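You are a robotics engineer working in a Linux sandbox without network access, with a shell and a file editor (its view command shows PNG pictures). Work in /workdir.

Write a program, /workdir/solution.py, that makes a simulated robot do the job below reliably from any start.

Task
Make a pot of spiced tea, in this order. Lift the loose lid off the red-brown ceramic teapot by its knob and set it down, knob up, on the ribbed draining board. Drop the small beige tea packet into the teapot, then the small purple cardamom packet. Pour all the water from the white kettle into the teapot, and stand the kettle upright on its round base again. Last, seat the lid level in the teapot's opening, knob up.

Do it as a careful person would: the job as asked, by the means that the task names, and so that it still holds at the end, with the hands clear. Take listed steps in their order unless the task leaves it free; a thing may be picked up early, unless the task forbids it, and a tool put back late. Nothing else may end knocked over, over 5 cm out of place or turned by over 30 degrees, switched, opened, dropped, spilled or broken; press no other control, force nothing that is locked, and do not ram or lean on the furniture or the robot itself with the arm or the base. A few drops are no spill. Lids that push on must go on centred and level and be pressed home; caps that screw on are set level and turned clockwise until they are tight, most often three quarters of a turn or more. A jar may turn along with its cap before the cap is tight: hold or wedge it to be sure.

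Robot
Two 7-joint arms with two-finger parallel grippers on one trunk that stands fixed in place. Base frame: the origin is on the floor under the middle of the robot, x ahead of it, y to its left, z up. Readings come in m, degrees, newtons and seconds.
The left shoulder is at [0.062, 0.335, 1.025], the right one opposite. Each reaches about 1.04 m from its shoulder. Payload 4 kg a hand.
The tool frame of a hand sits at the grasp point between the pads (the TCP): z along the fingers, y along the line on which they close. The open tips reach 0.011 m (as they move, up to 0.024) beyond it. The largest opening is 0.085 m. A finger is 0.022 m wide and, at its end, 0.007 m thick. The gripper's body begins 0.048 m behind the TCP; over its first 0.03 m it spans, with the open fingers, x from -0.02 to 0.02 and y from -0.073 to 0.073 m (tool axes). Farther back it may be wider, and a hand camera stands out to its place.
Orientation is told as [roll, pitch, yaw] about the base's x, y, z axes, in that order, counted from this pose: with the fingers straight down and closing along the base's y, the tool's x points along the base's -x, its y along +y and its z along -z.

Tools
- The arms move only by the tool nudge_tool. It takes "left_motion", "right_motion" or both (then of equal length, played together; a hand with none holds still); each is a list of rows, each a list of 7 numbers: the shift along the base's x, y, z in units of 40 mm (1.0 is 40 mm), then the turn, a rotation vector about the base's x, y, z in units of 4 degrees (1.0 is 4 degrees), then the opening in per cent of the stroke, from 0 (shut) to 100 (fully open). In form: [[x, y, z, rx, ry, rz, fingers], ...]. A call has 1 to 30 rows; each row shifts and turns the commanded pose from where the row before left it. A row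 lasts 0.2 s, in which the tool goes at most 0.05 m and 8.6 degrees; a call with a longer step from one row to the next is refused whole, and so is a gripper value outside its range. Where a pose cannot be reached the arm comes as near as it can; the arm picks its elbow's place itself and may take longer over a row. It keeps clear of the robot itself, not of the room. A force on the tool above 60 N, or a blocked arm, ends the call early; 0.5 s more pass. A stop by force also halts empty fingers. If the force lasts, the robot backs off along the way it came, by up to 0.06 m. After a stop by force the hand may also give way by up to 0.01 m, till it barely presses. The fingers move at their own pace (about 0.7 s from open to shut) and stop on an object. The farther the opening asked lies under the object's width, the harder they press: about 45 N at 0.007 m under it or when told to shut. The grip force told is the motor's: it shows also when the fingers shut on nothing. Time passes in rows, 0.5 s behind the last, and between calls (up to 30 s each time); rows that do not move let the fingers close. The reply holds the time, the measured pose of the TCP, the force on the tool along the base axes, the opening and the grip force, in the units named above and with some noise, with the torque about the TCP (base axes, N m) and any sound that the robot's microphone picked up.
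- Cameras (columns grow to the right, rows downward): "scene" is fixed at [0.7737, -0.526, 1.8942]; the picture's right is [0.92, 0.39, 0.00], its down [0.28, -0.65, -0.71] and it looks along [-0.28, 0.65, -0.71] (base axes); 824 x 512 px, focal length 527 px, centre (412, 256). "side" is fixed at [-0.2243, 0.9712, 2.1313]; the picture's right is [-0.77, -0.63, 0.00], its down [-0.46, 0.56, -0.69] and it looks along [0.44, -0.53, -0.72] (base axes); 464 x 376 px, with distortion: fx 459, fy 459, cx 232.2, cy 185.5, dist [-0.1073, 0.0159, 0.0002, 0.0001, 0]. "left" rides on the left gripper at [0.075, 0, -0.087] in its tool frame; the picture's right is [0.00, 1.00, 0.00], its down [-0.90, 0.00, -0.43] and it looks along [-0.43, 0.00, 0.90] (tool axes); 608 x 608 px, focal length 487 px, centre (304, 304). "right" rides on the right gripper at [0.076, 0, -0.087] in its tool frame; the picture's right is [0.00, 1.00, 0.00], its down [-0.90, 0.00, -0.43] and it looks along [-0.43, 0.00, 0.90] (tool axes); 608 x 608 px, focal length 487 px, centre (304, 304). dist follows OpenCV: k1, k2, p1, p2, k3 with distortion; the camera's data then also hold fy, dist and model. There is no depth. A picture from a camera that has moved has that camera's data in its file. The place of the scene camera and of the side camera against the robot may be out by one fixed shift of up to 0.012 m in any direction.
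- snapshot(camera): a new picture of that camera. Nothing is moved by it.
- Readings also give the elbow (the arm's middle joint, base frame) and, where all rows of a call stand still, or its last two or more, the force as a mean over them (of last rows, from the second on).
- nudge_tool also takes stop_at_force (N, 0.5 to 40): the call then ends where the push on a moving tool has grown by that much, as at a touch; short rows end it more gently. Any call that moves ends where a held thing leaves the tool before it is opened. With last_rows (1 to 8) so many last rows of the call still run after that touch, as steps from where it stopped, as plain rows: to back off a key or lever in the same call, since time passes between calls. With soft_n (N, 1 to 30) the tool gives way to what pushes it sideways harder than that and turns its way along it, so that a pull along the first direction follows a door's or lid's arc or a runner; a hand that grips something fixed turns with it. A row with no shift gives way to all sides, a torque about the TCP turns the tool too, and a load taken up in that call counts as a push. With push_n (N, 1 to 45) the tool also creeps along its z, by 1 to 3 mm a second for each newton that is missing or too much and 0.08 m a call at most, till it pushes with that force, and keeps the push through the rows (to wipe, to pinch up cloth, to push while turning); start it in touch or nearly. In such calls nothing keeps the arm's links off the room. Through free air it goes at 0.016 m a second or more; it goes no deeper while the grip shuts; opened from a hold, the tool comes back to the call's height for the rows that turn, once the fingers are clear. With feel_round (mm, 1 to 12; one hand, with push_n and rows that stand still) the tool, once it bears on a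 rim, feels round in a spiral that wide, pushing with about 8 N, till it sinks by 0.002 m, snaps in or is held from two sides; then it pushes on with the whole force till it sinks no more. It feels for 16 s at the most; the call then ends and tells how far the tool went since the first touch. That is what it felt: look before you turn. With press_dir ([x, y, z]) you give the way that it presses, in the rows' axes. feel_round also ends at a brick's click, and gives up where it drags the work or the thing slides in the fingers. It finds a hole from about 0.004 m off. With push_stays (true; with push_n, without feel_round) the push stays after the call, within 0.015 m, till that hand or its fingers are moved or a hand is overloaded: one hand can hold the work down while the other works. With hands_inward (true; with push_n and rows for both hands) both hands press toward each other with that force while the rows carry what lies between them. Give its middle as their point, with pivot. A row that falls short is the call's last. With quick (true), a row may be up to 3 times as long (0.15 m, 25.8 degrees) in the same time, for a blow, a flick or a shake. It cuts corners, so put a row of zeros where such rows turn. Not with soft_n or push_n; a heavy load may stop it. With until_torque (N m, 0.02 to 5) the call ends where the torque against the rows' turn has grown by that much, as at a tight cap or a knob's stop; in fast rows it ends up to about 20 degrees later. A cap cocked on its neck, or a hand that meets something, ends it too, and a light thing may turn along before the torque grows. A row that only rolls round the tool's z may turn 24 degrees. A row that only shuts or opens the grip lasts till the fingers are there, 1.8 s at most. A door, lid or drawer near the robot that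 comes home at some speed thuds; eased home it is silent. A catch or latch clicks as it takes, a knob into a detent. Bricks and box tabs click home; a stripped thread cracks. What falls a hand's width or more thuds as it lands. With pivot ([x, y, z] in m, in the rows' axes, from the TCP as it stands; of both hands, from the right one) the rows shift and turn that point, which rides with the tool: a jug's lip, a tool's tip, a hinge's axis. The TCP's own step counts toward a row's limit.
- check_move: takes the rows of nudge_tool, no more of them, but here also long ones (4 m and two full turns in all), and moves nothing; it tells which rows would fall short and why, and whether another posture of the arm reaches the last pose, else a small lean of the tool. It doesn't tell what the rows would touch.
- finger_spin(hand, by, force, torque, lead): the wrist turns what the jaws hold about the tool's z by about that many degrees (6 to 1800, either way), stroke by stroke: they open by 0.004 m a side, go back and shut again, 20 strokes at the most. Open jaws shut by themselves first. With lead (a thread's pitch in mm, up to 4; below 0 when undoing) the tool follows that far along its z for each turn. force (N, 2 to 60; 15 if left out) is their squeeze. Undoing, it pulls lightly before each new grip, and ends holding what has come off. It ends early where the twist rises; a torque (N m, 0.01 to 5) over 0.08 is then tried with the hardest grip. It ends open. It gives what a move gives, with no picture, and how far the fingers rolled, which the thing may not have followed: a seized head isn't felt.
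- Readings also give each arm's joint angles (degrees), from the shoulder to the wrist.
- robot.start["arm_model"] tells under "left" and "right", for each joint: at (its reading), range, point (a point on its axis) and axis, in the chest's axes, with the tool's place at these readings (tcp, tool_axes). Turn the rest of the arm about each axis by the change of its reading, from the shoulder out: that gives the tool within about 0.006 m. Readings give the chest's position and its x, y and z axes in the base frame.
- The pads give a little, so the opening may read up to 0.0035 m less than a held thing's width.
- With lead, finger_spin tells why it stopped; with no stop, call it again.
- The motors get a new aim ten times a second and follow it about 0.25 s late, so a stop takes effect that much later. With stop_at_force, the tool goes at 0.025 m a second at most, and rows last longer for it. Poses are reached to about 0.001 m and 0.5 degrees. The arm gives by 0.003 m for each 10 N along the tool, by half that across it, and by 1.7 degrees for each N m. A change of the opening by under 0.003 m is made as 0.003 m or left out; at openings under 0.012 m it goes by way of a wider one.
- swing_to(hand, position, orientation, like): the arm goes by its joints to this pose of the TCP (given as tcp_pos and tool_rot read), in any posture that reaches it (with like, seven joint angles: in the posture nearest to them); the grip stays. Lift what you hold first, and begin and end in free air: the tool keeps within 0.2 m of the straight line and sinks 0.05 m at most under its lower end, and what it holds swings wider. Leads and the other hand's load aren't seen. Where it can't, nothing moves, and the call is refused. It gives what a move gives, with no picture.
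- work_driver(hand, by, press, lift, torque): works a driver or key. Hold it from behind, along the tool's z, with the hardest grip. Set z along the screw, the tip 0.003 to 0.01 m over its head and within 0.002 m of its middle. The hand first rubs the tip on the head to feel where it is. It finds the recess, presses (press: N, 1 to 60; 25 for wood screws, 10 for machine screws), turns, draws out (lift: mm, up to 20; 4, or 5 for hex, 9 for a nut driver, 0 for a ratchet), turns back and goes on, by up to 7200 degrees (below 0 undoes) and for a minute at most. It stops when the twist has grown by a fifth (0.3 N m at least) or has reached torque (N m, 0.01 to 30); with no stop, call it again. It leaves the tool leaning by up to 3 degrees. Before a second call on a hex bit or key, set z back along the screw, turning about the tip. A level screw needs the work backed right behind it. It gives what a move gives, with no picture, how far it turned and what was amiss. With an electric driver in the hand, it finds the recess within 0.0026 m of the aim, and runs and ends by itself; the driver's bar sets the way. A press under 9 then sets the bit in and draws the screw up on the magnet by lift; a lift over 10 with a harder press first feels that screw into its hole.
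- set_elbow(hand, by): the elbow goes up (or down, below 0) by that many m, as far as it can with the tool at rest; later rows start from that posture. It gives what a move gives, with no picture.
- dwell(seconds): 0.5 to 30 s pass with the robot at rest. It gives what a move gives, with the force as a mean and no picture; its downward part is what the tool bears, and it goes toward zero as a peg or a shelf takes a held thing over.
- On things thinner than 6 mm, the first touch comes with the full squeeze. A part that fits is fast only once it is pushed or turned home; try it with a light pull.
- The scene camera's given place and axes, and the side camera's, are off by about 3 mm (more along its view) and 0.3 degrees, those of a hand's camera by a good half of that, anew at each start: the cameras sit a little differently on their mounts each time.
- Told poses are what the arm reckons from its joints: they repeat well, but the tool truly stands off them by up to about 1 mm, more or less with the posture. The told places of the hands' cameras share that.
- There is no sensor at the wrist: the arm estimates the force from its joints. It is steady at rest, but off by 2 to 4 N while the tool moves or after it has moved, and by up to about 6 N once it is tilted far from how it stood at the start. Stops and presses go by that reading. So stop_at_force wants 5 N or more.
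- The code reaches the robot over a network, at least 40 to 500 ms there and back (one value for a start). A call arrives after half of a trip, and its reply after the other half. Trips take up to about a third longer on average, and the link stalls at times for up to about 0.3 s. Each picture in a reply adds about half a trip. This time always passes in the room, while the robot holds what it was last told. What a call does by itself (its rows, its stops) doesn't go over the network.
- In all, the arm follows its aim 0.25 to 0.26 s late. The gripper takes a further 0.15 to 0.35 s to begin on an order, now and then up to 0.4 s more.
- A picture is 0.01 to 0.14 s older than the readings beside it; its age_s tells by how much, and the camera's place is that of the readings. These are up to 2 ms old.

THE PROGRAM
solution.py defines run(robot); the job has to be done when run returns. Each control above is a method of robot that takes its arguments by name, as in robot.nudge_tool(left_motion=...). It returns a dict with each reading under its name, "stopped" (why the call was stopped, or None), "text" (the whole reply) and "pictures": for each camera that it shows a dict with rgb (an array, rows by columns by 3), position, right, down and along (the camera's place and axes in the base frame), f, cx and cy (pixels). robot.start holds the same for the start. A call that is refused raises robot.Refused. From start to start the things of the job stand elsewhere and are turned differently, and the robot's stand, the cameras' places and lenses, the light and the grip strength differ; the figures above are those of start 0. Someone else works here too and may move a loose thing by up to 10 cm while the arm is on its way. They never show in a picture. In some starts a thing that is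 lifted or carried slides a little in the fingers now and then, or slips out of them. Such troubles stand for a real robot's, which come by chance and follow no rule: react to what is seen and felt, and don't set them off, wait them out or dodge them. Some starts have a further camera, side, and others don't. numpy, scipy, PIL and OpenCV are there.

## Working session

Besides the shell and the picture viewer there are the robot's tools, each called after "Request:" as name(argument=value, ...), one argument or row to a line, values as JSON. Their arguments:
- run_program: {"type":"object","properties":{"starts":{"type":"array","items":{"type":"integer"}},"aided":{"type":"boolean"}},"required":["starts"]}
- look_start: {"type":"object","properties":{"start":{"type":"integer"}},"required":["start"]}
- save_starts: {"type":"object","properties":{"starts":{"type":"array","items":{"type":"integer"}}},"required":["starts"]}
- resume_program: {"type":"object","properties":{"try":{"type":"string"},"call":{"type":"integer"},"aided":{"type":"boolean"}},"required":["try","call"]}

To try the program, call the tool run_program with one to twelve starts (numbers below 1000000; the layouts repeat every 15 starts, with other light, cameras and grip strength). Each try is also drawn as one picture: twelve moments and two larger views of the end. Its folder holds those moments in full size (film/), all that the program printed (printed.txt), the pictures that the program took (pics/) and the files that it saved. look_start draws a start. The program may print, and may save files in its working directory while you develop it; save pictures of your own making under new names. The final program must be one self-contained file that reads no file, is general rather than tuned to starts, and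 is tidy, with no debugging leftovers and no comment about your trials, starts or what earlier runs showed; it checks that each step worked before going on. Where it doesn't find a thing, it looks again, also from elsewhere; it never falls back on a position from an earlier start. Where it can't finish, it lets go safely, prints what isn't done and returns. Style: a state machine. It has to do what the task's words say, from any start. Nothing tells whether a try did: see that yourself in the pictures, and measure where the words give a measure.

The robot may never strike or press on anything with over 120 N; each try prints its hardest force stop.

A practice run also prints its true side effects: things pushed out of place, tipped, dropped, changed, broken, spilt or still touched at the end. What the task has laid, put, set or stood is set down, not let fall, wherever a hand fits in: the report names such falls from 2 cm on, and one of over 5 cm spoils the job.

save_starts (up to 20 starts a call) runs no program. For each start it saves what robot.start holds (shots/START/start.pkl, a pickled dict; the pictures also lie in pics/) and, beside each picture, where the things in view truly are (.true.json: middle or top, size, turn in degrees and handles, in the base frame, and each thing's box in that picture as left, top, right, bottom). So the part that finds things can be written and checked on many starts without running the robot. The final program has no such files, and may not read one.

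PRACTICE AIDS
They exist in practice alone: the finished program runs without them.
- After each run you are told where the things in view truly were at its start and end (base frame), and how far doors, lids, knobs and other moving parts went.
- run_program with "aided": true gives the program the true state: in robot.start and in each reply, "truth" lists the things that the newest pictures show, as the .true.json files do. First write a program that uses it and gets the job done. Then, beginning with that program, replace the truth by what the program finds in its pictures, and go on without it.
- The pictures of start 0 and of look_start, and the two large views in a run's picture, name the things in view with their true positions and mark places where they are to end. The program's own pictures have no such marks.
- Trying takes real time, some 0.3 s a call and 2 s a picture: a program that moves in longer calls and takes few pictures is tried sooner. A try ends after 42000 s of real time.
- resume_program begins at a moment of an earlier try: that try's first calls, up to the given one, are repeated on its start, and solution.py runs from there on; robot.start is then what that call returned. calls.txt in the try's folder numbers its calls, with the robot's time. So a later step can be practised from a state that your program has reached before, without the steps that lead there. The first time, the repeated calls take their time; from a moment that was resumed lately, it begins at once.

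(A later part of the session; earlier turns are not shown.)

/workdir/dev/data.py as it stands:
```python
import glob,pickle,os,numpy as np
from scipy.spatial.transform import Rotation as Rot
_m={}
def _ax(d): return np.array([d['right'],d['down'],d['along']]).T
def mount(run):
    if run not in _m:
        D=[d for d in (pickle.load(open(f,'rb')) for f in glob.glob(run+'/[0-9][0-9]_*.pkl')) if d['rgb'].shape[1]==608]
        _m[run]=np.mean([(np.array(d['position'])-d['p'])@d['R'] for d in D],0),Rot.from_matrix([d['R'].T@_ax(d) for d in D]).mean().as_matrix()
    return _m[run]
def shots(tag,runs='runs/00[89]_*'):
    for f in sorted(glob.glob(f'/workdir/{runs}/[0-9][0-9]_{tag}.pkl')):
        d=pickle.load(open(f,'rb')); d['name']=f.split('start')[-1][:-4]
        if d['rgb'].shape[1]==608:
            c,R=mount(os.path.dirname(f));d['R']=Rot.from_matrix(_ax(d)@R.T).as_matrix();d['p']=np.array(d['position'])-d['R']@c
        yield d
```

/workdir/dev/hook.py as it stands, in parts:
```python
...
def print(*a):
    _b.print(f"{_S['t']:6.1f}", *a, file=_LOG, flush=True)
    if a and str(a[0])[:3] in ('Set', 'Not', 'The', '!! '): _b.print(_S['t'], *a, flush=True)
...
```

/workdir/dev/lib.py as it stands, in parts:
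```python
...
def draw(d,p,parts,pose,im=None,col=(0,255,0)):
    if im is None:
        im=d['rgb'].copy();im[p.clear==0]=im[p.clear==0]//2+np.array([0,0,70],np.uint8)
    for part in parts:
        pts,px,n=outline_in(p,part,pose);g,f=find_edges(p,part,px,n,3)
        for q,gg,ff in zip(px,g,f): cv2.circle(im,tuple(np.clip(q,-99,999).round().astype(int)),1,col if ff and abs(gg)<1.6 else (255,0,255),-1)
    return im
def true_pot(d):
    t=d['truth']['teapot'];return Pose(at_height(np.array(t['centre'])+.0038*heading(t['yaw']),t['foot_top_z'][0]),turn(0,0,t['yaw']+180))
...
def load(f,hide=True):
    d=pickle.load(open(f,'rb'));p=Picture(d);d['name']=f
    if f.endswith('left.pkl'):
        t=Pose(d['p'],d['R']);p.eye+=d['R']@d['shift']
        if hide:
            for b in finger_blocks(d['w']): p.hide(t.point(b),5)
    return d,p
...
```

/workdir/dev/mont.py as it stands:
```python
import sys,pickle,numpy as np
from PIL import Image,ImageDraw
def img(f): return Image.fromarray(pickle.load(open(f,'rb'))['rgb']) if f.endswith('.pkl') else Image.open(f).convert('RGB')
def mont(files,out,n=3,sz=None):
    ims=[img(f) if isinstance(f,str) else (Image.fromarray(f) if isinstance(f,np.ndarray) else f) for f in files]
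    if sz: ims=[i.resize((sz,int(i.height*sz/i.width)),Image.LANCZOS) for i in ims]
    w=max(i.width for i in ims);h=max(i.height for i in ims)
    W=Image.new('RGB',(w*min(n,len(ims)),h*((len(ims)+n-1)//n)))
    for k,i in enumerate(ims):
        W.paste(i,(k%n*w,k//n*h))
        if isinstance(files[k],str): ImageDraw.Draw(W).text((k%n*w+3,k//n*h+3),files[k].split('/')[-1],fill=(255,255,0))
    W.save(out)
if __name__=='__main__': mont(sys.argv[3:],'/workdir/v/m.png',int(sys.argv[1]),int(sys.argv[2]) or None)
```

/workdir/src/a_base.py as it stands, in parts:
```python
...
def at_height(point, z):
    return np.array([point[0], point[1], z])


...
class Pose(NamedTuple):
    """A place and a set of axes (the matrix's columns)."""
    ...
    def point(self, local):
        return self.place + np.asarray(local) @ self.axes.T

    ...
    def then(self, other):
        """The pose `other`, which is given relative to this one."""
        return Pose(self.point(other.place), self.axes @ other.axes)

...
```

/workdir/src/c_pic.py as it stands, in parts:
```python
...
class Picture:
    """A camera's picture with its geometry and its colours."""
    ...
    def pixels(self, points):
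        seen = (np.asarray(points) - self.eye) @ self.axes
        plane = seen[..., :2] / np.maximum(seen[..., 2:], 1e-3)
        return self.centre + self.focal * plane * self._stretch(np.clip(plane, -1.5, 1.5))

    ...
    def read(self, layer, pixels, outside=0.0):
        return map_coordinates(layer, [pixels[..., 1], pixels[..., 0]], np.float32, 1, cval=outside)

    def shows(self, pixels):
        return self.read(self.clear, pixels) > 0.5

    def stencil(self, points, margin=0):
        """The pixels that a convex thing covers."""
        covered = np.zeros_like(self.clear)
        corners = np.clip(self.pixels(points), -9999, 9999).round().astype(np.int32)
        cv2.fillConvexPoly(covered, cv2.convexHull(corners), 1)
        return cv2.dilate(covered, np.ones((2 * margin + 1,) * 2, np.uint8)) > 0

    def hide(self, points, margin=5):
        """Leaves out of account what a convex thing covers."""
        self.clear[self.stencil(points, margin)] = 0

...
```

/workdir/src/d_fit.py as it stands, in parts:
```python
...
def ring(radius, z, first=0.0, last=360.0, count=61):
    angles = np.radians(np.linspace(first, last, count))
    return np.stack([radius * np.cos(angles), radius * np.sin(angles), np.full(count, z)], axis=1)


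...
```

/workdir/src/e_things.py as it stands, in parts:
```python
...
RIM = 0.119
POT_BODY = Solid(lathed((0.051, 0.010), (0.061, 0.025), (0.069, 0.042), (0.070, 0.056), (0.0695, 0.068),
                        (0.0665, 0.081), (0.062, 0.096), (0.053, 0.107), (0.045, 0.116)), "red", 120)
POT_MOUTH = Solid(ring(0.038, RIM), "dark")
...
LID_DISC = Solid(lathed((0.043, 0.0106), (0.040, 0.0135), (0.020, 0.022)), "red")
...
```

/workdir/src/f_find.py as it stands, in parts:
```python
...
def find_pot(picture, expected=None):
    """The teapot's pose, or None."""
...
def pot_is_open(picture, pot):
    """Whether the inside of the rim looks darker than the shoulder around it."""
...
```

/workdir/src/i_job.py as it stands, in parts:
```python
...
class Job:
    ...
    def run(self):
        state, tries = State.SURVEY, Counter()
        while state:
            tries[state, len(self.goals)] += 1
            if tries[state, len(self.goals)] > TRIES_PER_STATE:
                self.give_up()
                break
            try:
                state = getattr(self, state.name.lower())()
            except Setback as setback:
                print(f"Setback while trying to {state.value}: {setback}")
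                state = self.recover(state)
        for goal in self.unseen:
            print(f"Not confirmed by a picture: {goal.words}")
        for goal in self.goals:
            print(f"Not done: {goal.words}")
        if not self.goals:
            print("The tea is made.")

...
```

View /workdir/v/m.png

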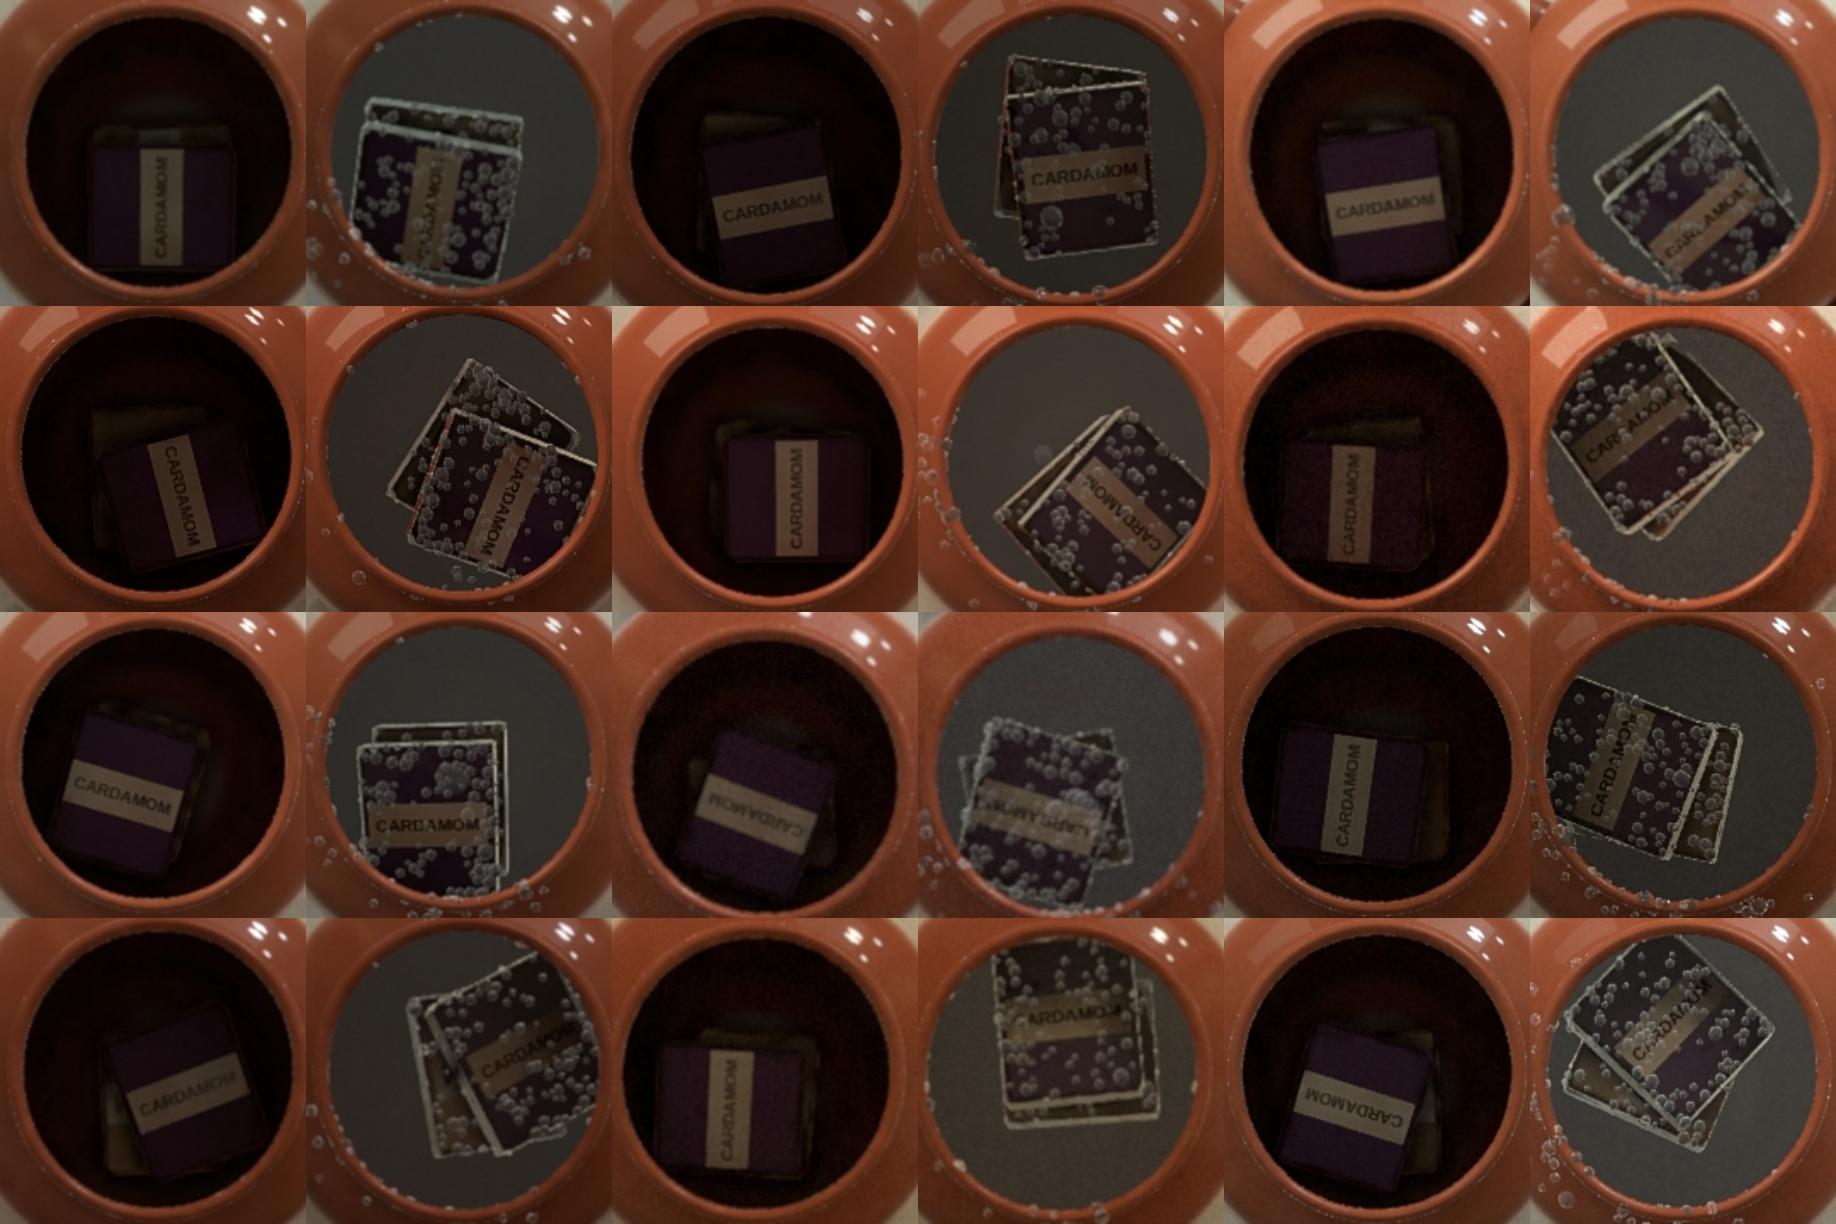

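```bash
cd /workdir && cat > t37.py <<'E'
exec(open('dev/lib.py').read())
ims=[]
for r in sorted(glob.glob('runs/016_*')):
    a=sorted(glob.glob(r+'/*check_packet_left.pkl'))[-1];b=sorted(glob.glob(r+'/*check_water_left.pkl'))[-1]
    c=sorted(glob.glob(r+'/*seat_lid_left.pkl'));o=[]
    for f in (a,b,c[-2],sorted(glob.glob(r+'/*check_seated_lid_left.pkl'))[-1]):
        d,p=load(f);pot=true_pot(d)
        if d['held']: p.hide(Pose(d['p'],d['R']).then(Pose(*d['hold'])).point(LID_DISC.points),8)
        ins=p.stencil(pot.point(ring(0.034,RIM)))&(p.clear>0)
        sh=p.pixels(pot.point(ring(0.050,RIM-.01)));sh=sh[p.shows(sh)]
        L=p.layers['light'];s=np.median(p.read(L,sh));R=np.log(cv2.GaussianBlur(d['rgb'][...,0].astype(np.float32),(0,0),1)+8)
        e=find_pot(p,pot)
        o.append('%5.2f %5.2f R%5.2f %d %s'%(np.percentile(L[ins],30)-s,np.median(L[ins])-s,np.median(R[ins])-np.median(p.read(R,sh)),pot_is_open(p,pot),(e.place-pot.place)[:2]*1000))
        if f==c[-2] and len(ims)<6: ims.append(draw(d,p,[POT_BODY,POT_MOUTH],e))
    print(r[-2:],' | '.join(o))
mont(ims,'v/m.png',3)
E
python3 t37.py
```

```text
22 -1.51 -1.33 R-1.38 1 [-1.4  0.1] | -0.19 -0.15 R-0.54 0 [-1.7 -0.3] | -0.15 -0.08 R-0.46 0 [-4.  -1.1] | -0.24 -0.07 R-0.04 0 [-0.7 -0.6]
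23 -1.57 -1.43 R-1.53 1 [0.1 0.9] | -0.50 -0.36 R-0.73 0 [0.5 0.6] | -0.73 -0.47 R-0.82 1 [-3.2  0.1] | -0.20 -0.02 R 0.01 0 [-0.4  0.1]
31 -1.66 -1.44 R-1.49 1 [-0.8  1. ] | -0.40 -0.35 R-0.75 0 [-1.2  0.5] | -0.54 -0.45 R-0.85 1 [-4.4 -1.1] | -0.17 -0.01 R 0.02 0 [-1.5 -1.5]
34 -1.63 -1.47 R-1.58 1 [-0.5 -1.1] | -0.34 -0.28 R-0.68 0 [-0.4 -1.8] | -0.50 -0.34 R-0.74 0 [-2.3 -2. ] | -0.14  0.01 R 0.06 0 [-1.4 -1.1]
35 -1.59 -1.43 R-1.46 1 [-1.9  1.2] | -0.33 -0.28 R-0.65 0 [-1.7  1. ] | -0.50 -0.39 R-0.75 1 [-5.4  0.3] | -0.19 -0.03 R 0.05 0 [-1.4  0.3]
37 -1.71 -1.54 R-1.59 1 [0.7 2. ] | -0.51 -0.37 R-0.75 0 [1.1 1.8] | -0.72 -0.54 R-0.89 1 [-4.1  0.5] | -0.12  0.03 R 0.03 0 [-0.5  0.9]
38 -1.61 -1.42 R-1.46 1 [ 0.3 -0. ] | -0.28 -0.24 R-0.62 0 [ 0.5 -0.8] | -0.36 -0.34 R-0.72 0 [-4.  -0.3] | -0.20 -0.02 R-0.01 0 [-1.  -0.4]
39 -1.60 -1.42 R-1.48 1 [0.4 3.4] | -0.21 -0.18 R-0.58 0 [0.2 2.6] | -0.22 -0.18 R-0.58 0 [-4.9  0.4] | -0.21 -0.03 R-0.01 0 [-2.2  0.3]
40 -1.60 -1.41 R-1.50 1 [ 0.7 -0.1] | -0.39 -0.33 R-0.67 0 [ 1.1 -0.5] | -0.32 -0.25 R-0.53 0 [-2.8 -0.4] | -0.28 -0.12 R-0.06 0 [0.4 0.1]
41 -1.53 -1.40 R-1.46 1 [-0.9  0.2] | -0.23 -0.19 R-0.56 0 [-0.7 -0.4] | -0.37 -0.22 R-0.58 0 [-3.9 -0.7] | -0.24 -0.08 R-0.08 0 [-0.7 -0.6]
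42 -1.53 -1.38 R-1.43 1 [3.  1.2] | -0.31 -0.26 R-0.59 0 [2.9 0.8] | -0.34 -0.29 R-0.62 0 [-2.9  1.6] | -0.23 -0.08 R-0.05 0 [0.6 1.7]
43 -1.63 -1.42 R-1.48 1 [0.3 0.6] | -0.30 -0.23 R-0.59 0 [0.5 0.3] | -0.37 -0.22 R-0.55 0 [-4.3 -0.8] | -0.23 -0.05 R 0.00 0 [-0.9  0.3]
```

View /workdir/v/m.png

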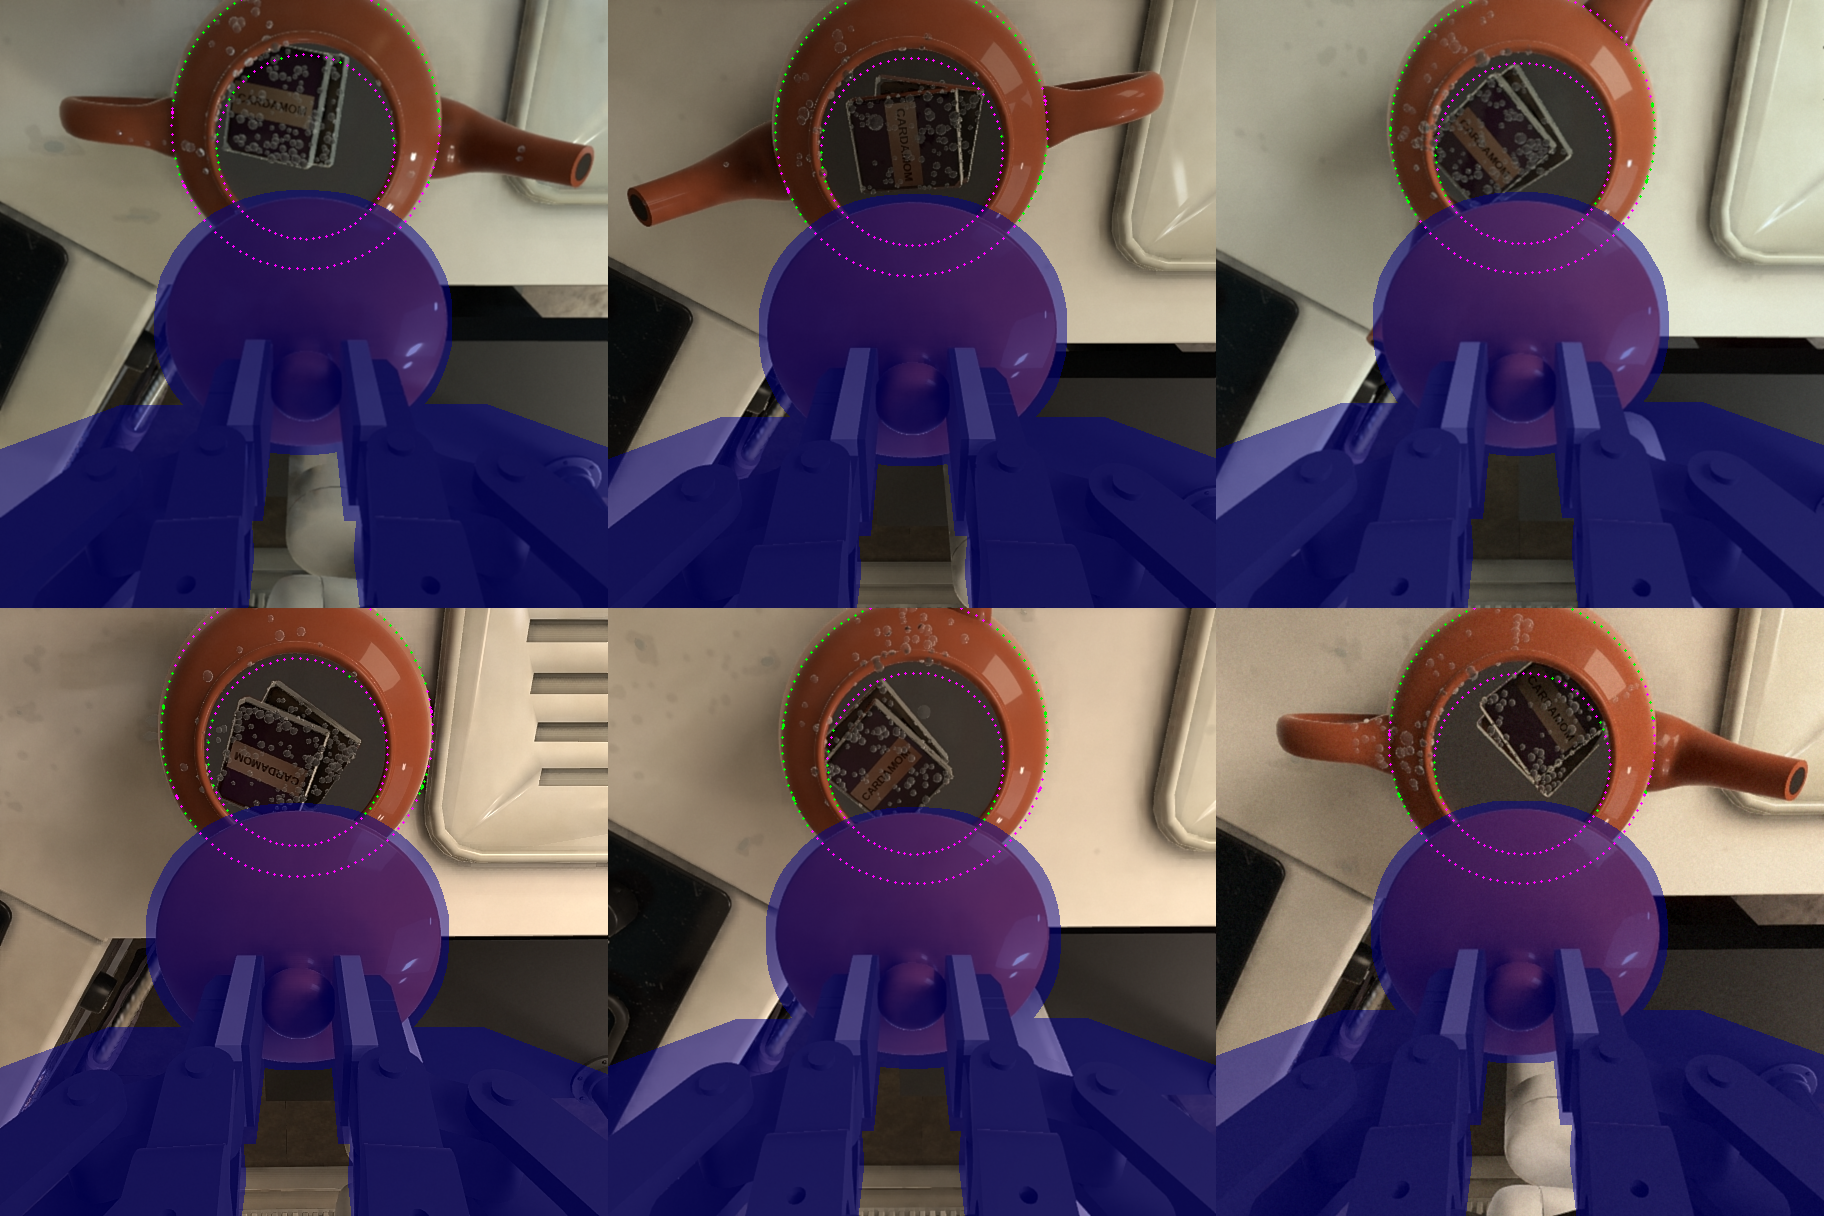

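```bash
cd /workdir && ls runs/016_start35/film runs/016_start37/film; grep -n "pour\|water\|spil" -i runs/016_start35/calls.txt | head; cat e6.py | sed -n 1,200p | grep -n -i "pour\|tilt" | head -30; ls runs | head -30; ls v
```

```text
runs/016_start35/film:
00_0s.png
01_27s.png
02_53s.png
03_70s.png
04_89s.png
05_108s.png
06_141s.png
07_160s.png
08_184s.png
09_220s.png
10_267s.png
11_310s.png

runs/016_start37/film:
00_0s.png
01_21s.png
02_47s.png
03_64s.png
04_88s.png
05_107s.png
06_123s.png
07_163s.png
08_175s.png
09_208s.png
10_257s.png
11_300s.png
22:                if d>.003: print('   moved',tag,t['name'],o['centre'],'->',t['centre'],t['yaw'],t['tilt'],'hand',m.p)
69:            go(p-R[:,2]*.06,R,v=.02);snap('pkheld');show('!lifted');print('  in hand',(C(n)-m.p)@m.R,'tilt',TR[n]['tilt'],'plan',(c-p)@R);break
76:        go(p2+UP*.05);go(mouth()+UP*.1+hd(90)*.04,tool(-90,15),op=100,w=8);snap('inpot');print('  dropped',C(n)-mouth(),TR[n]['tilt'])
90:                snap(tag+cm,cm);t=TR['kettle'];Rr=m.R@g.T;print('  ',tag,'kettle err',(np.array(t['centre'])-(m.p-Rr@Gc+Rr@[.032,0,.098]))@Rr,t['tilt'],t['yaw'],'w',m.last['left_width']);break
101:    m.grip(60,1);go(pre,R,v=.02);snap('kdone');held[0]=None;print('  kettle',C('kettle')-O,TR['kettle']['yaw'],TR['kettle']['tilt'])
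106:    m.grip(60,1);go(m.p+UP*.1);snap('end');print('  lid',C('teapot lid')-mouth(),TR['teapot lid']['tilt']);show('!end')
002_start0
003_start0
004_start0
005_start0
006_start0
007_start0
008_start1
008_start6
009_start20
009_start21
009_start22
009_start23
009_start24
009_start25
009_start26
009_start27
010_start22
010_start24
011_start22
011_start23
011_start24
012_start28
012_start29
012_start30
012_start31
012_start32
012_start33
013_start28
014_start29
014_start30
a.png
a.txt
all_left0.png
all_left1.png
all_scene0.png
all_scene1.png
b.png
b.txt
d.txt
e.txt
f.txt
fits_b.pkl
fits_d.pkl
fits_e.pkl
fits_f.pkl
fits_g.pkl
g.txt
kettles.png
m.png
m1.png
sides.png
t31.txt
```

```bash
cd /workdir && ls runs/00[5-7]_start0 runs/00[5-7]_start0/pics | head -120 | tr '\n' ' '; python3 - <<'E'
import glob,re
for r in sorted(glob.glob('/workdir/runs/016_*')):
    L=open(r+'/log.txt').read()
    t={m[1]:float(m[0]) for m in re.findall(r'([\d.]+) +#\d+ tilt (\d+) ',L)}
    print(r[-2:],t.get('60'),t.get('69'),t.get('75'),t.get('81'),t.get('93'),[f.split('/')[-1] for f in glob.glob(r+'/film/*') if t['60']<float(f.split('_')[-1][:-5])<t['108']])
E
```

```text
runs/005_start0: calls.txt film film.png h0.pkl h60.pkl o60.pkl pics printed.txt sc60.pkl sd60.pkl solution.py  runs/005_start0/pics: 053_left.json 053_left.png 061_left.json 061_left.png 070_scene.json 070_scene.png 074_right.json 074_right.png 075_side.json 075_side.png 076_scene.json 076_scene.png 077_left.json 077_left.png  runs/006_start0: calls.txt film film.png hend.pkl pics printed.txt sd066.pkl sd072.pkl sd078.pkl sd084.pkl sd090.pkl sd096.pkl sd102.pkl sd108.pkl solution.py  runs/006_start0/pics: 079_left.json 079_left.png 087_side.json 087_side.png 093_side.json 093_side.png 099_side.json 099_side.png 106_side.json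 106_side.png 112_side.json 112_side.png 118_side.json 118_side.png 124_side.json 124_side.png 130_side.json 130_side.png 133_left.json 133_left.png  runs/007_start0: calls.txt film film.png pics printed.txt sd085.pkl sd095.pkl sd108.pkl sd200.pkl solution.py  runs/007_start0/pics: 080_left.json 080_left.png 086_side.json 086_side.png 088_side.json 088_side.png 091_side.json 091_side.png 095_side.json 095_side.png 22 177.0 181.1 184.3 187.6 194.0 []
23 166.7 171.6 174.6 177.8 184.1 ['08_175s.png']
31 170.1 173.9 176.7 179.5 185.4 []
34 194.4 199.1 203.1 207.1 215.0 []
35 167.4 171.4 174.6 177.6 183.8 ['08_184s.png']
37 179.3 183.8 187.2 190.7 197.5 []
38 192.3 197.0 200.6 205.1 212.4 []
39 201.3 205.4 208.5 211.5 218.0 ['09_224s.png']
40 204.9 209.6 213.2 217.1 224.4 ['08_225s.png']
41 186.7 190.8 193.6 196.5 202.8 []
42 187.2 191.2 194.2 197.2 203.5 []
43 180.0 184.2 187.3 190.4 196.8 []
```

```bash
cd /workdir && cat > t38.py <<'E'
exec(open('dev/lib.py').read())
from PIL import Image
ims=[]
for f in sorted(glob.glob('runs/006_start0/sd*.pkl'))[:6]:
    d=pickle.load(open(f,'rb'));p=Picture(d);c=p.pixels(true_pot(d).point([0,0,RIM+.02])).astype(int) if 'truth' in d else None
    ims.append(cv2.resize(d['rgb'][c[1]-40:c[1]+40,c[0]-50:c[0]+50],None,fx=6,fy=6,interpolation=cv2.INTER_CUBIC))
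ims.append(np.array(Image.open('runs/016_start23/film/08_175s.png').convert('RGB').resize((600,373))))
mont(ims,'v/m.png',3)
E
python3 t38.py; python3 -c "
from PIL import Image; print(Image.open('/workdir/runs/016_start23/film/08_175s.png').size)"
```

```text
(640, 400)Traceback (most recent call last):
  File "/workdir/t38.py", line 6, in <module>
    ims.append(cv2.resize(d['rgb'][c[1]-40:c[1]+40,c[0]-50:c[0]+50],None,fx=6,fy=6,interpolation=cv2.INTER_CUBIC))
                                   ~^^^
TypeError: 'NoneType' object is not subscriptable
```

View /workdir/v/m.png

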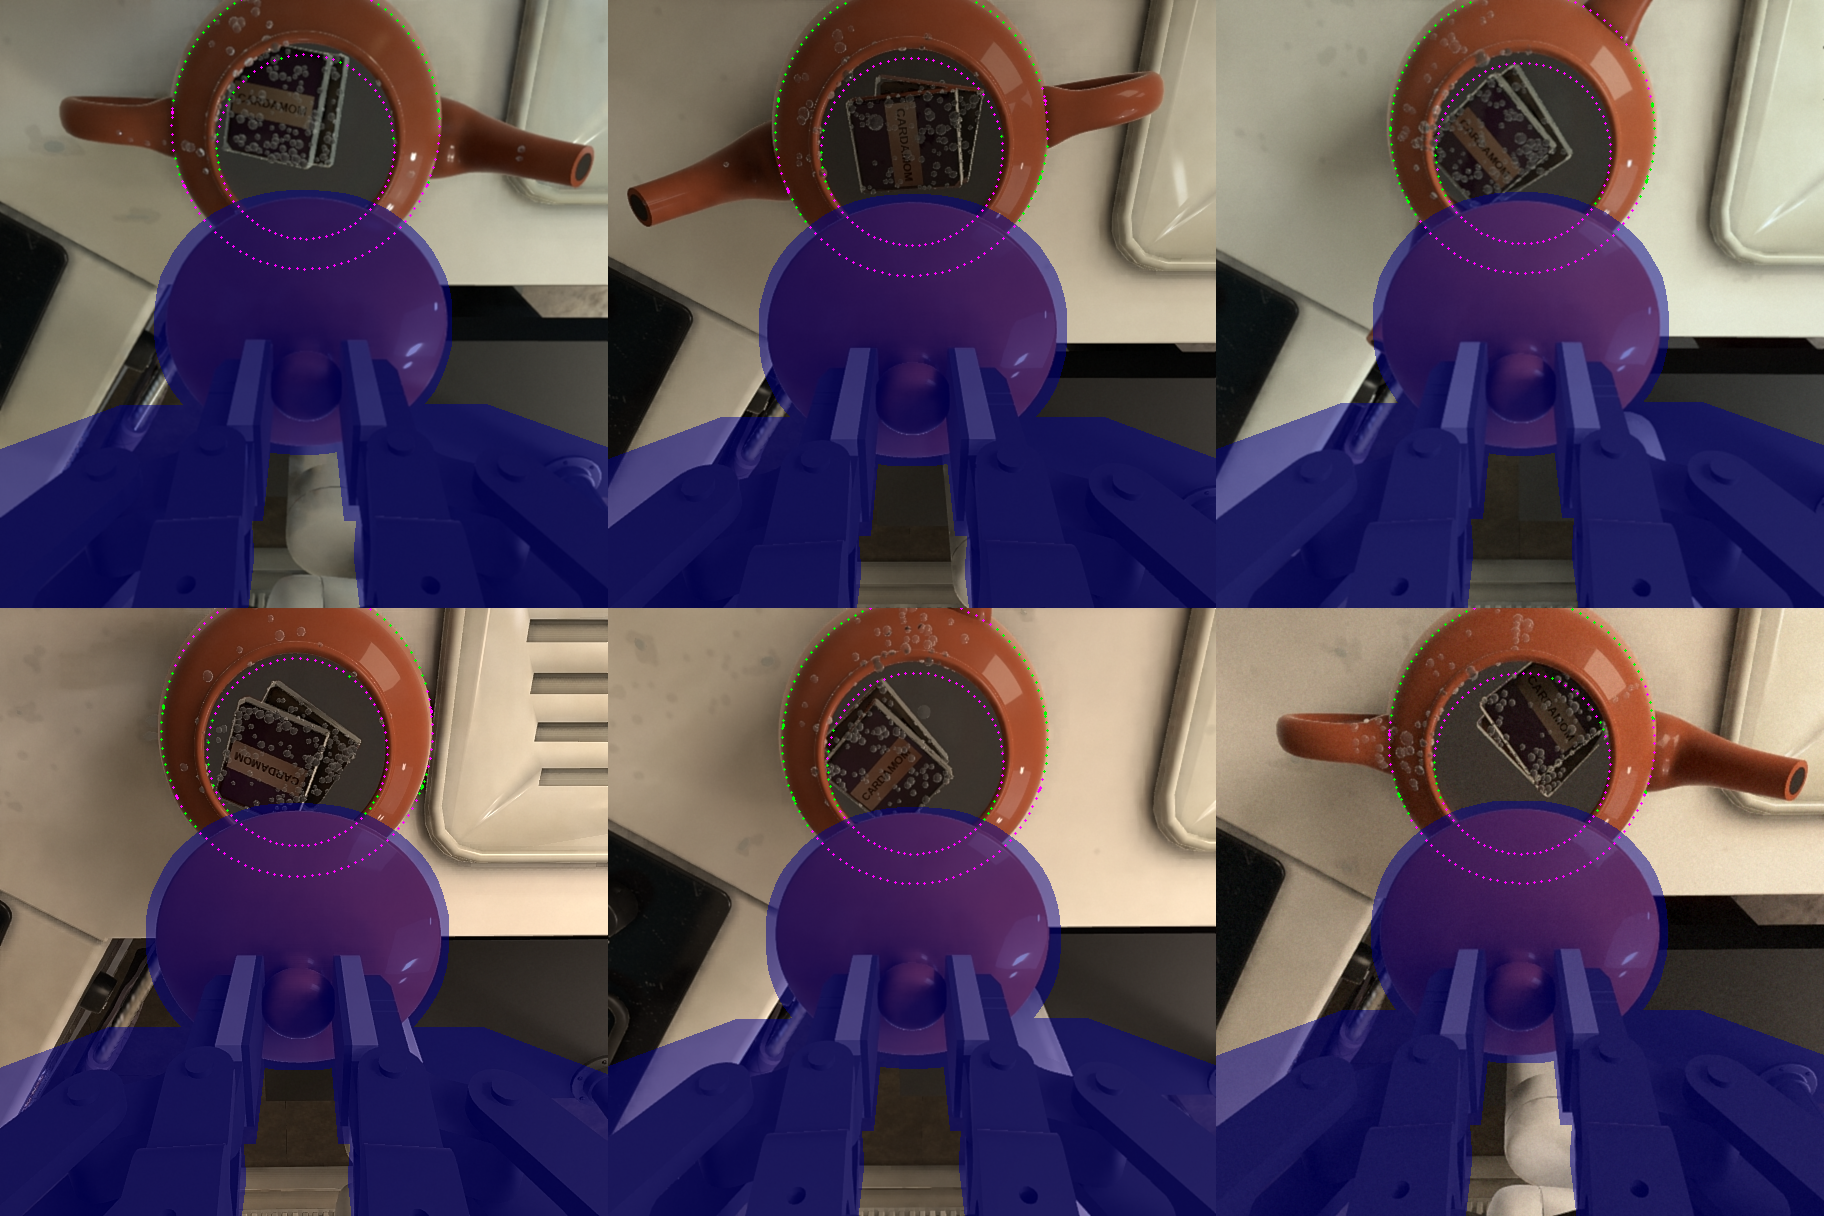

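```bash
cd /workdir && cat > t38.py <<'E'
exec(open('dev/lib.py').read())
from PIL import Image
import json
t=json.load(open(glob.glob('shots/0/pics/*side.true.json')[0]))
t=[x for x in (t if isinstance(t,list) else t['things']) if x['name']=='teapot'][0]
ims=[]
for f in sorted(glob.glob('runs/006_start0/sd*.pkl'))[:6]:
    d=pickle.load(open(f,'rb'));p=Picture(d);c=p.pixels(at_height(t['centre'],1.04)).astype(int)
    ims.append(cv2.resize(d['rgb'][c[1]-30:c[1]+30,c[0]-40:c[0]+40],None,fx=6,fy=6,interpolation=cv2.INTER_CUBIC))
mont(ims,'v/m.png',3)
E
python3 t38.py
```

```text
(no output)
```

View /workdir/v/m.png

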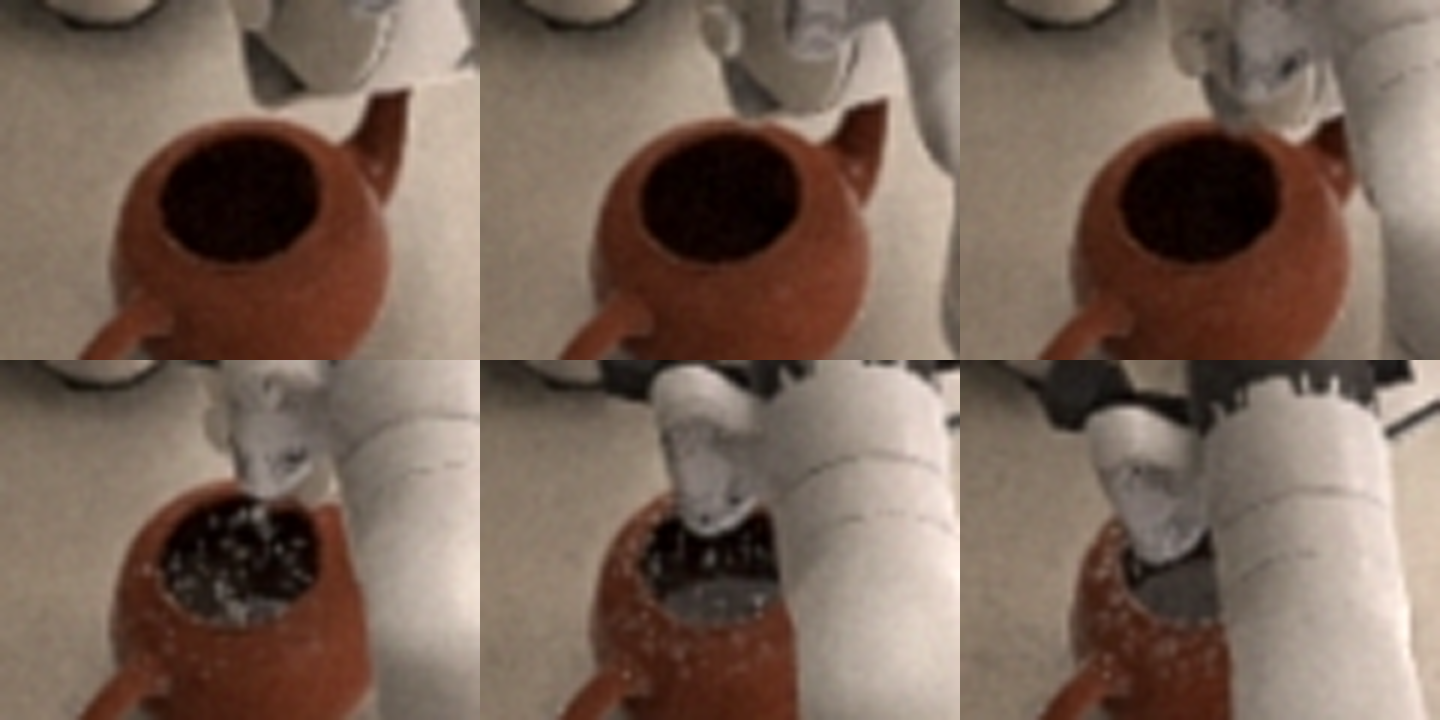

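```bash
cd /workdir && grep -n -i "left the tool\|not in the fingers" runs/*/log.txt | grep -v Setback | cut -c1-260; grep -n "Setback" runs/01[2-6]*/log.txt | cut -c1-190 | sed 's/while trying to//' | tail -50; sed -n '/^ *25[0-9.]* GRASP_LID/,$p;/^ *26[0-9.]* GRASP_LID/,$p' runs/016_start41/log.txt | uniq | cut -c1-200 | head -30
```

```text
runs/010_start22/log.txt:9:   stop  stopped in row 2 (left hand): the held thing left the tool; 
runs/010_start22/log.txt:27:   stop  stopped in row 3 (left hand): the held thing left the tool; 
runs/016_start35/log.txt:96: 258.2    stop nudge_tool stopped in row 3 (left hand): the held thing left the tool; the commanded pose is now the  F [0.1, 0.2, -0.3] p [0.6125, 0.1687, 1.0079] w 0.0
runs/016_start41/log.txt:104: 275.6    stop nudge_tool stopped in row 4 (left hand): the held thing left the tool; the commanded pose is now the  F [0.1, -2.0, 1.1] p [0.5576, 0.0881, 1.1193] w 0.0
runs/014_start33/log.txt:26:  54.8 Setback  take a packet: beige: not where it was
runs/014_start33/log.txt:34:  74.3 Setback  take a packet: beige: not where it was
runs/014_start33/log.txt:42:  93.9 Setback  take a packet: beige: not where it was
runs/014_start33/log.txt:50: 113.2 Setback  take a packet: beige: not where it was
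runs/014_start33/log.txt:58: 132.8 Setback  take a packet: beige: not where it was
runs/014_start33/log.txt:66: 152.2 Setback  take a packet: beige: not where it was
runs/014_start33/log.txt:74: 171.8 Setback  take a packet: beige: not where it was
runs/016_start22/log.txt:27:  51.4 Setback  take a packet: beige: moved by 0.058 m
runs/016_start31/log.txt:45:  85.4 Setback  take a packet: purple: moved by 0.043 m
runs/016_start35/log.txt:97: 258.2 Setback  take the lid by its knob: stopped in row 3 (left hand): the held thing left the tool; the commanded pose is now the measured one
runs/016_start35/log.txt:105: 274.8 Setback  take the lid by its knob: lid: moved by 0.061 m
runs/016_start39/log.txt:33:  64.3 Setback  drop the packet into the teapot: teapot: not under the hand
runs/016_start39/log.txt:40:  73.0 Setback  drop the packet into the teapot: teapot: not under the hand
runs/016_start39/log.txt:47:  81.3 Setback  drop the packet into the teapot: teapot: not under the hand
runs/016_start39/log.txt:54:  89.8 Setback  drop the packet into the teapot: teapot: not under the hand
runs/016_start39/log.txt:78: 131.2 Setback  drop the packet into the teapot: teapot: not under the hand
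runs/016_start41/log.txt:27:  47.3 Setback  take a packet: beige: moved by 0.057 m
runs/016_start41/log.txt:105: 275.6 Setback  seat the lid in the teapot: stopped in row 4 (left hand): the held thing left the tool; the commanded pose is now the measured one
runs/016_start42/log.txt:28:  50.6 Setback  take a packet: beige: moved by 0.057 m
 256.0 GRASP_LID
 265.9    swing [0.5557, 0.0889, 1.1597] [ 26.  38.   1.  31.  -1. 111. -25.]
 267.3    #56 see lid [-0.5  1.1  1.3]
 268.8    #57 see lid [-0.6  0.7  1. ]
 273.9    #58 held lid [-0.1  0.1 51. ] err [-0.7 -0.3  0.3] w 0.0192 28.1
 273.9 SEAT_LID
 275.6    stop nudge_tool stopped in row 4 (left hand): the held thing left the tool; the commanded pose is now the  F [0.1, -2.0, 1.1] p [0.5576, 0.0881, 1.1193] w 0.0
 275.6 Setback while trying to seat the lid in the teapot: stopped in row 4 (left hand): the held thing left the tool; the commanded pose is now the measured one
 279.8 GRASP_LID
 282.7    swing [0.4035, 0.0802, 1.2593] [ 36.  -2. -21.  81.  31.  79. -57.]
 282.7    #59 see lid [-2.   1.8  4.1]
 288.0    swing [0.5618, 0.0972, 1.1593] [ 26.  38.   4.  31.  -3. 111. -24.]
 290.0    #60 see lid [-0.2  0.8  1.3]
 291.5    #61 see lid [-0.4  0.5  0.8]
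 296.7    #62 held lid [-0.8  0.1 50.3] err [-0.6  0.   0.4] w 0.0192 27.9
 296.7 SEAT_LID
 301.3    #63 held lid [-1.3  0.4 50.5] err [-1.4 -0.6  0.2] w 0.0192 27.7
 301.3    #63 see teapot [-3.9 -0.7  0. ]
 306.7    lowered True [ 0.4  0.8 -0.1]
 306.7    #64 held lid [-1.3  0.4 50.5] err [-0.5 -0.3 -0.1] w 0.0192 28.1
 306.7    #64 stands 0.58 seen 0.71 [ 3.4 -0.   0.1]
 310.4 CHECK_SEATED_LID
 311.4    swing [0.4851, 0.4952, 1.1687] [-14.  20.  12.  59.  -4. 101.  24.]
 311.4    #65 see teapot [-0.7 -0.6  0. ]
 311.4 WITHDRAW
 315.6    swing [0.2562, 0.4497, 1.229] [-36. -16.   4.  87.  -6. 100.  38.]
 315.6 The tea is made.
 315.6    shift [-1.9  1.5  0.4] cpu 15.285189711
```

```bash
cd /workdir && sed -n 20,48p runs/016_start41/log.txt | cut -c1-200; grep -c . runs/016_*/calls.txt; grep -h "stop " runs/016_*/log.txt | cut -c1-60,120-220 | sed 's/nudge_tool stopped in//' | head -30
```

```text
  38.3 CHECK_PARKED_LID
  38.3 GRASP_PACKET
  38.3    side 358.5777137522125
  44.2    swing [0.6536, 0.2329, 1.1602] [25. 23. 24. 64. -8. 70. -3.]
  45.4    #10 see beige [-1.8  0.9  2.5]
  47.3 !! moved beige [0.712, 0.229, 0.925] 179.0 -> [0.66, 0.205, 0.925] 173.0 tilt 0 in grasp_packet
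  47.3    #11 see beige [-1.2  0.7 -0.6]
  47.3 Setback while trying to take a packet: beige: moved by 0.057 m
  51.1 GRASP_PACKET
  51.1    side 443.3217438901372
  59.0    swing [0.5733, 0.1888, 1.1598] [ 41.  41.  42.  35.  -1. 112. -91.]
  60.1 !! moved beige [0.66, 0.205, 0.925] 173.0 -> [0.643, 0.197, 0.925] 173.0 tilt 0 in grasp_packet
  60.1    #12 see beige [-1.8  0.6  3.2]
  61.9    #13 see beige [-1.1 -0.   0.7]
  67.6    #14 held beige [ 4.6 -0.7 23.5] err [-1.3 -0.9 -1.4] w 0.0495 6.2
  67.6 DROP_PACKET
  81.0    swing [0.4911, 0.5251, 1.174] [-18.  23.  12.  54.  -5. 103. 118.]
  81.0    #15 held beige [ 5.3  0.3 22.8] err [-0.1  0.9  0.2] w 0.0495 5.9
  81.0    #15 see teapot [-0.5 -1.   0. ]
  82.9    #16 held beige [ 5.1  0.5 22.1] err [-0.9  0.3  1.7] w 0.0495 5.8
  82.9    #16 stands 0.45 seen 0.47 [ 0.  -1.5  0.2]
  88.0 CHECK_PACKET
  92.4    swing [0.4883, 0.5504, 1.1655] [-46.  34. -28.  43.   1. 112. 112.]
  92.4    #17 see teapot [-0.8  0.   0. ]
  92.4    #19 afar {'scene': 'new', 'side': 'new'} of 2
  92.4 GRASP_PACKET
  92.4    side 435.98923529145407
 105.4    swing [0.5574, 0.1664, 1.1598] [ 47.  37.  40.  43.   2. 107. -88.]
 106.6    #20 see purple [-0.5 -0.2 -1.4]
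runs/016_start22/calls.txt:166
runs/016_start23/calls.txt:156
runs/016_start31/calls.txt:166
runs/016_start34/calls.txt:156
runs/016_start35/calls.txt:181
runs/016_start37/calls.txt:156
runs/016_start38/calls.txt:156
runs/016_start39/calls.txt:191
runs/016_start40/calls.txt:182
runs/016_start41/calls.txt:182
runs/016_start42/calls.txt:166
runs/016_start43/calls.txt:157
 279.2    stop  row 9 (left hand): the [1.2, 1.4, 1.5] p [0.4199, 0.3573, 1.0701] w 0.0196
  37.2    stop  row 10 (left hand): the[0.3, -0.5, 0.1] p [0.5423, 0.0154, 0.9688] w 0.0192
 268.2    stop  row 10 (left hand): the[0.5, 0.3, 1.6] p [0.4631, 0.4177, 1.0695] w 0.0192
  35.4    stop  row 10 (left hand): the[1.0, -0.3, 0.4] p [0.4816, 0.1876, 0.9681] w 0.0195
 266.0    stop  row 9 (left hand): the [2.7, 1.4, 1.3] p [0.4591, 0.4586, 1.0704] w 0.0195
 258.2    stop  row 3 (left hand): the [0.1, 0.2, -0.3] p [0.6125, 0.1687, 1.0079] w 0.0
  41.5    stop  row 10 (left hand): the[-1.0, 2.3, 2.1] p [0.4961, -0.0278, 0.9682] w 0.0196
 289.3    stop  row 10 (left hand): the[-0.2, 2.7, 1.9] p [0.4198, 0.3583, 1.0692] w 0.0196
  42.0    stop  row 9 (left hand): the [0.4, 0.2, 0.2] p [0.5413, 0.0072, 0.9687] w 0.0196
 306.7    stop  row 9 (left hand): the [1.3, -1.2, 0.7] p [0.4618, 0.4176, 1.0702] w 0.0196
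 304.2    stop  row 10 (left hand): the[0.5, 0.6, 1.3] p [0.3743, 0.3611, 1.071] w 0.0196
  43.2    stop  row 10 (left hand): the[1.2, -0.6, 2.8] p [0.4417, 0.0238, 0.9713] w 0.0192
 362.1    stop  row 10 (left hand): the[2.1, -0.3, 2.1] p [0.4354, 0.45, 1.0694] w 0.0192
 275.6    stop  row 4 (left hand): the [0.1, -2.0, 1.1] p [0.5576, 0.0881, 1.1193] w 0.0
  37.5    stop  row 10 (left hand): the[-0.4, 2.4, 1.9] p [0.5372, 0.0059, 0.9691] w 0.0196
 287.9    stop  row 10 (left hand): the[0.1, 0.4, 0.6] p [0.4602, 0.4336, 1.0695] w 0.0196
 230.0    stop  row 9 (left hand): the [-0.3, 0.1, -4.9] p [0.7475, 0.5523, 1.0631] w 0.025
 232.0    stop  row 6 (left hand): the [0.9, -0.5, -2.9] p [0.7483, 0.5504, 1.0637] w 0.0253
 287.4    stop  row 9 (left hand): the [2.8, -1.3, 1.1] p [0.3451, 0.4261, 1.0693] w 0.0192
```

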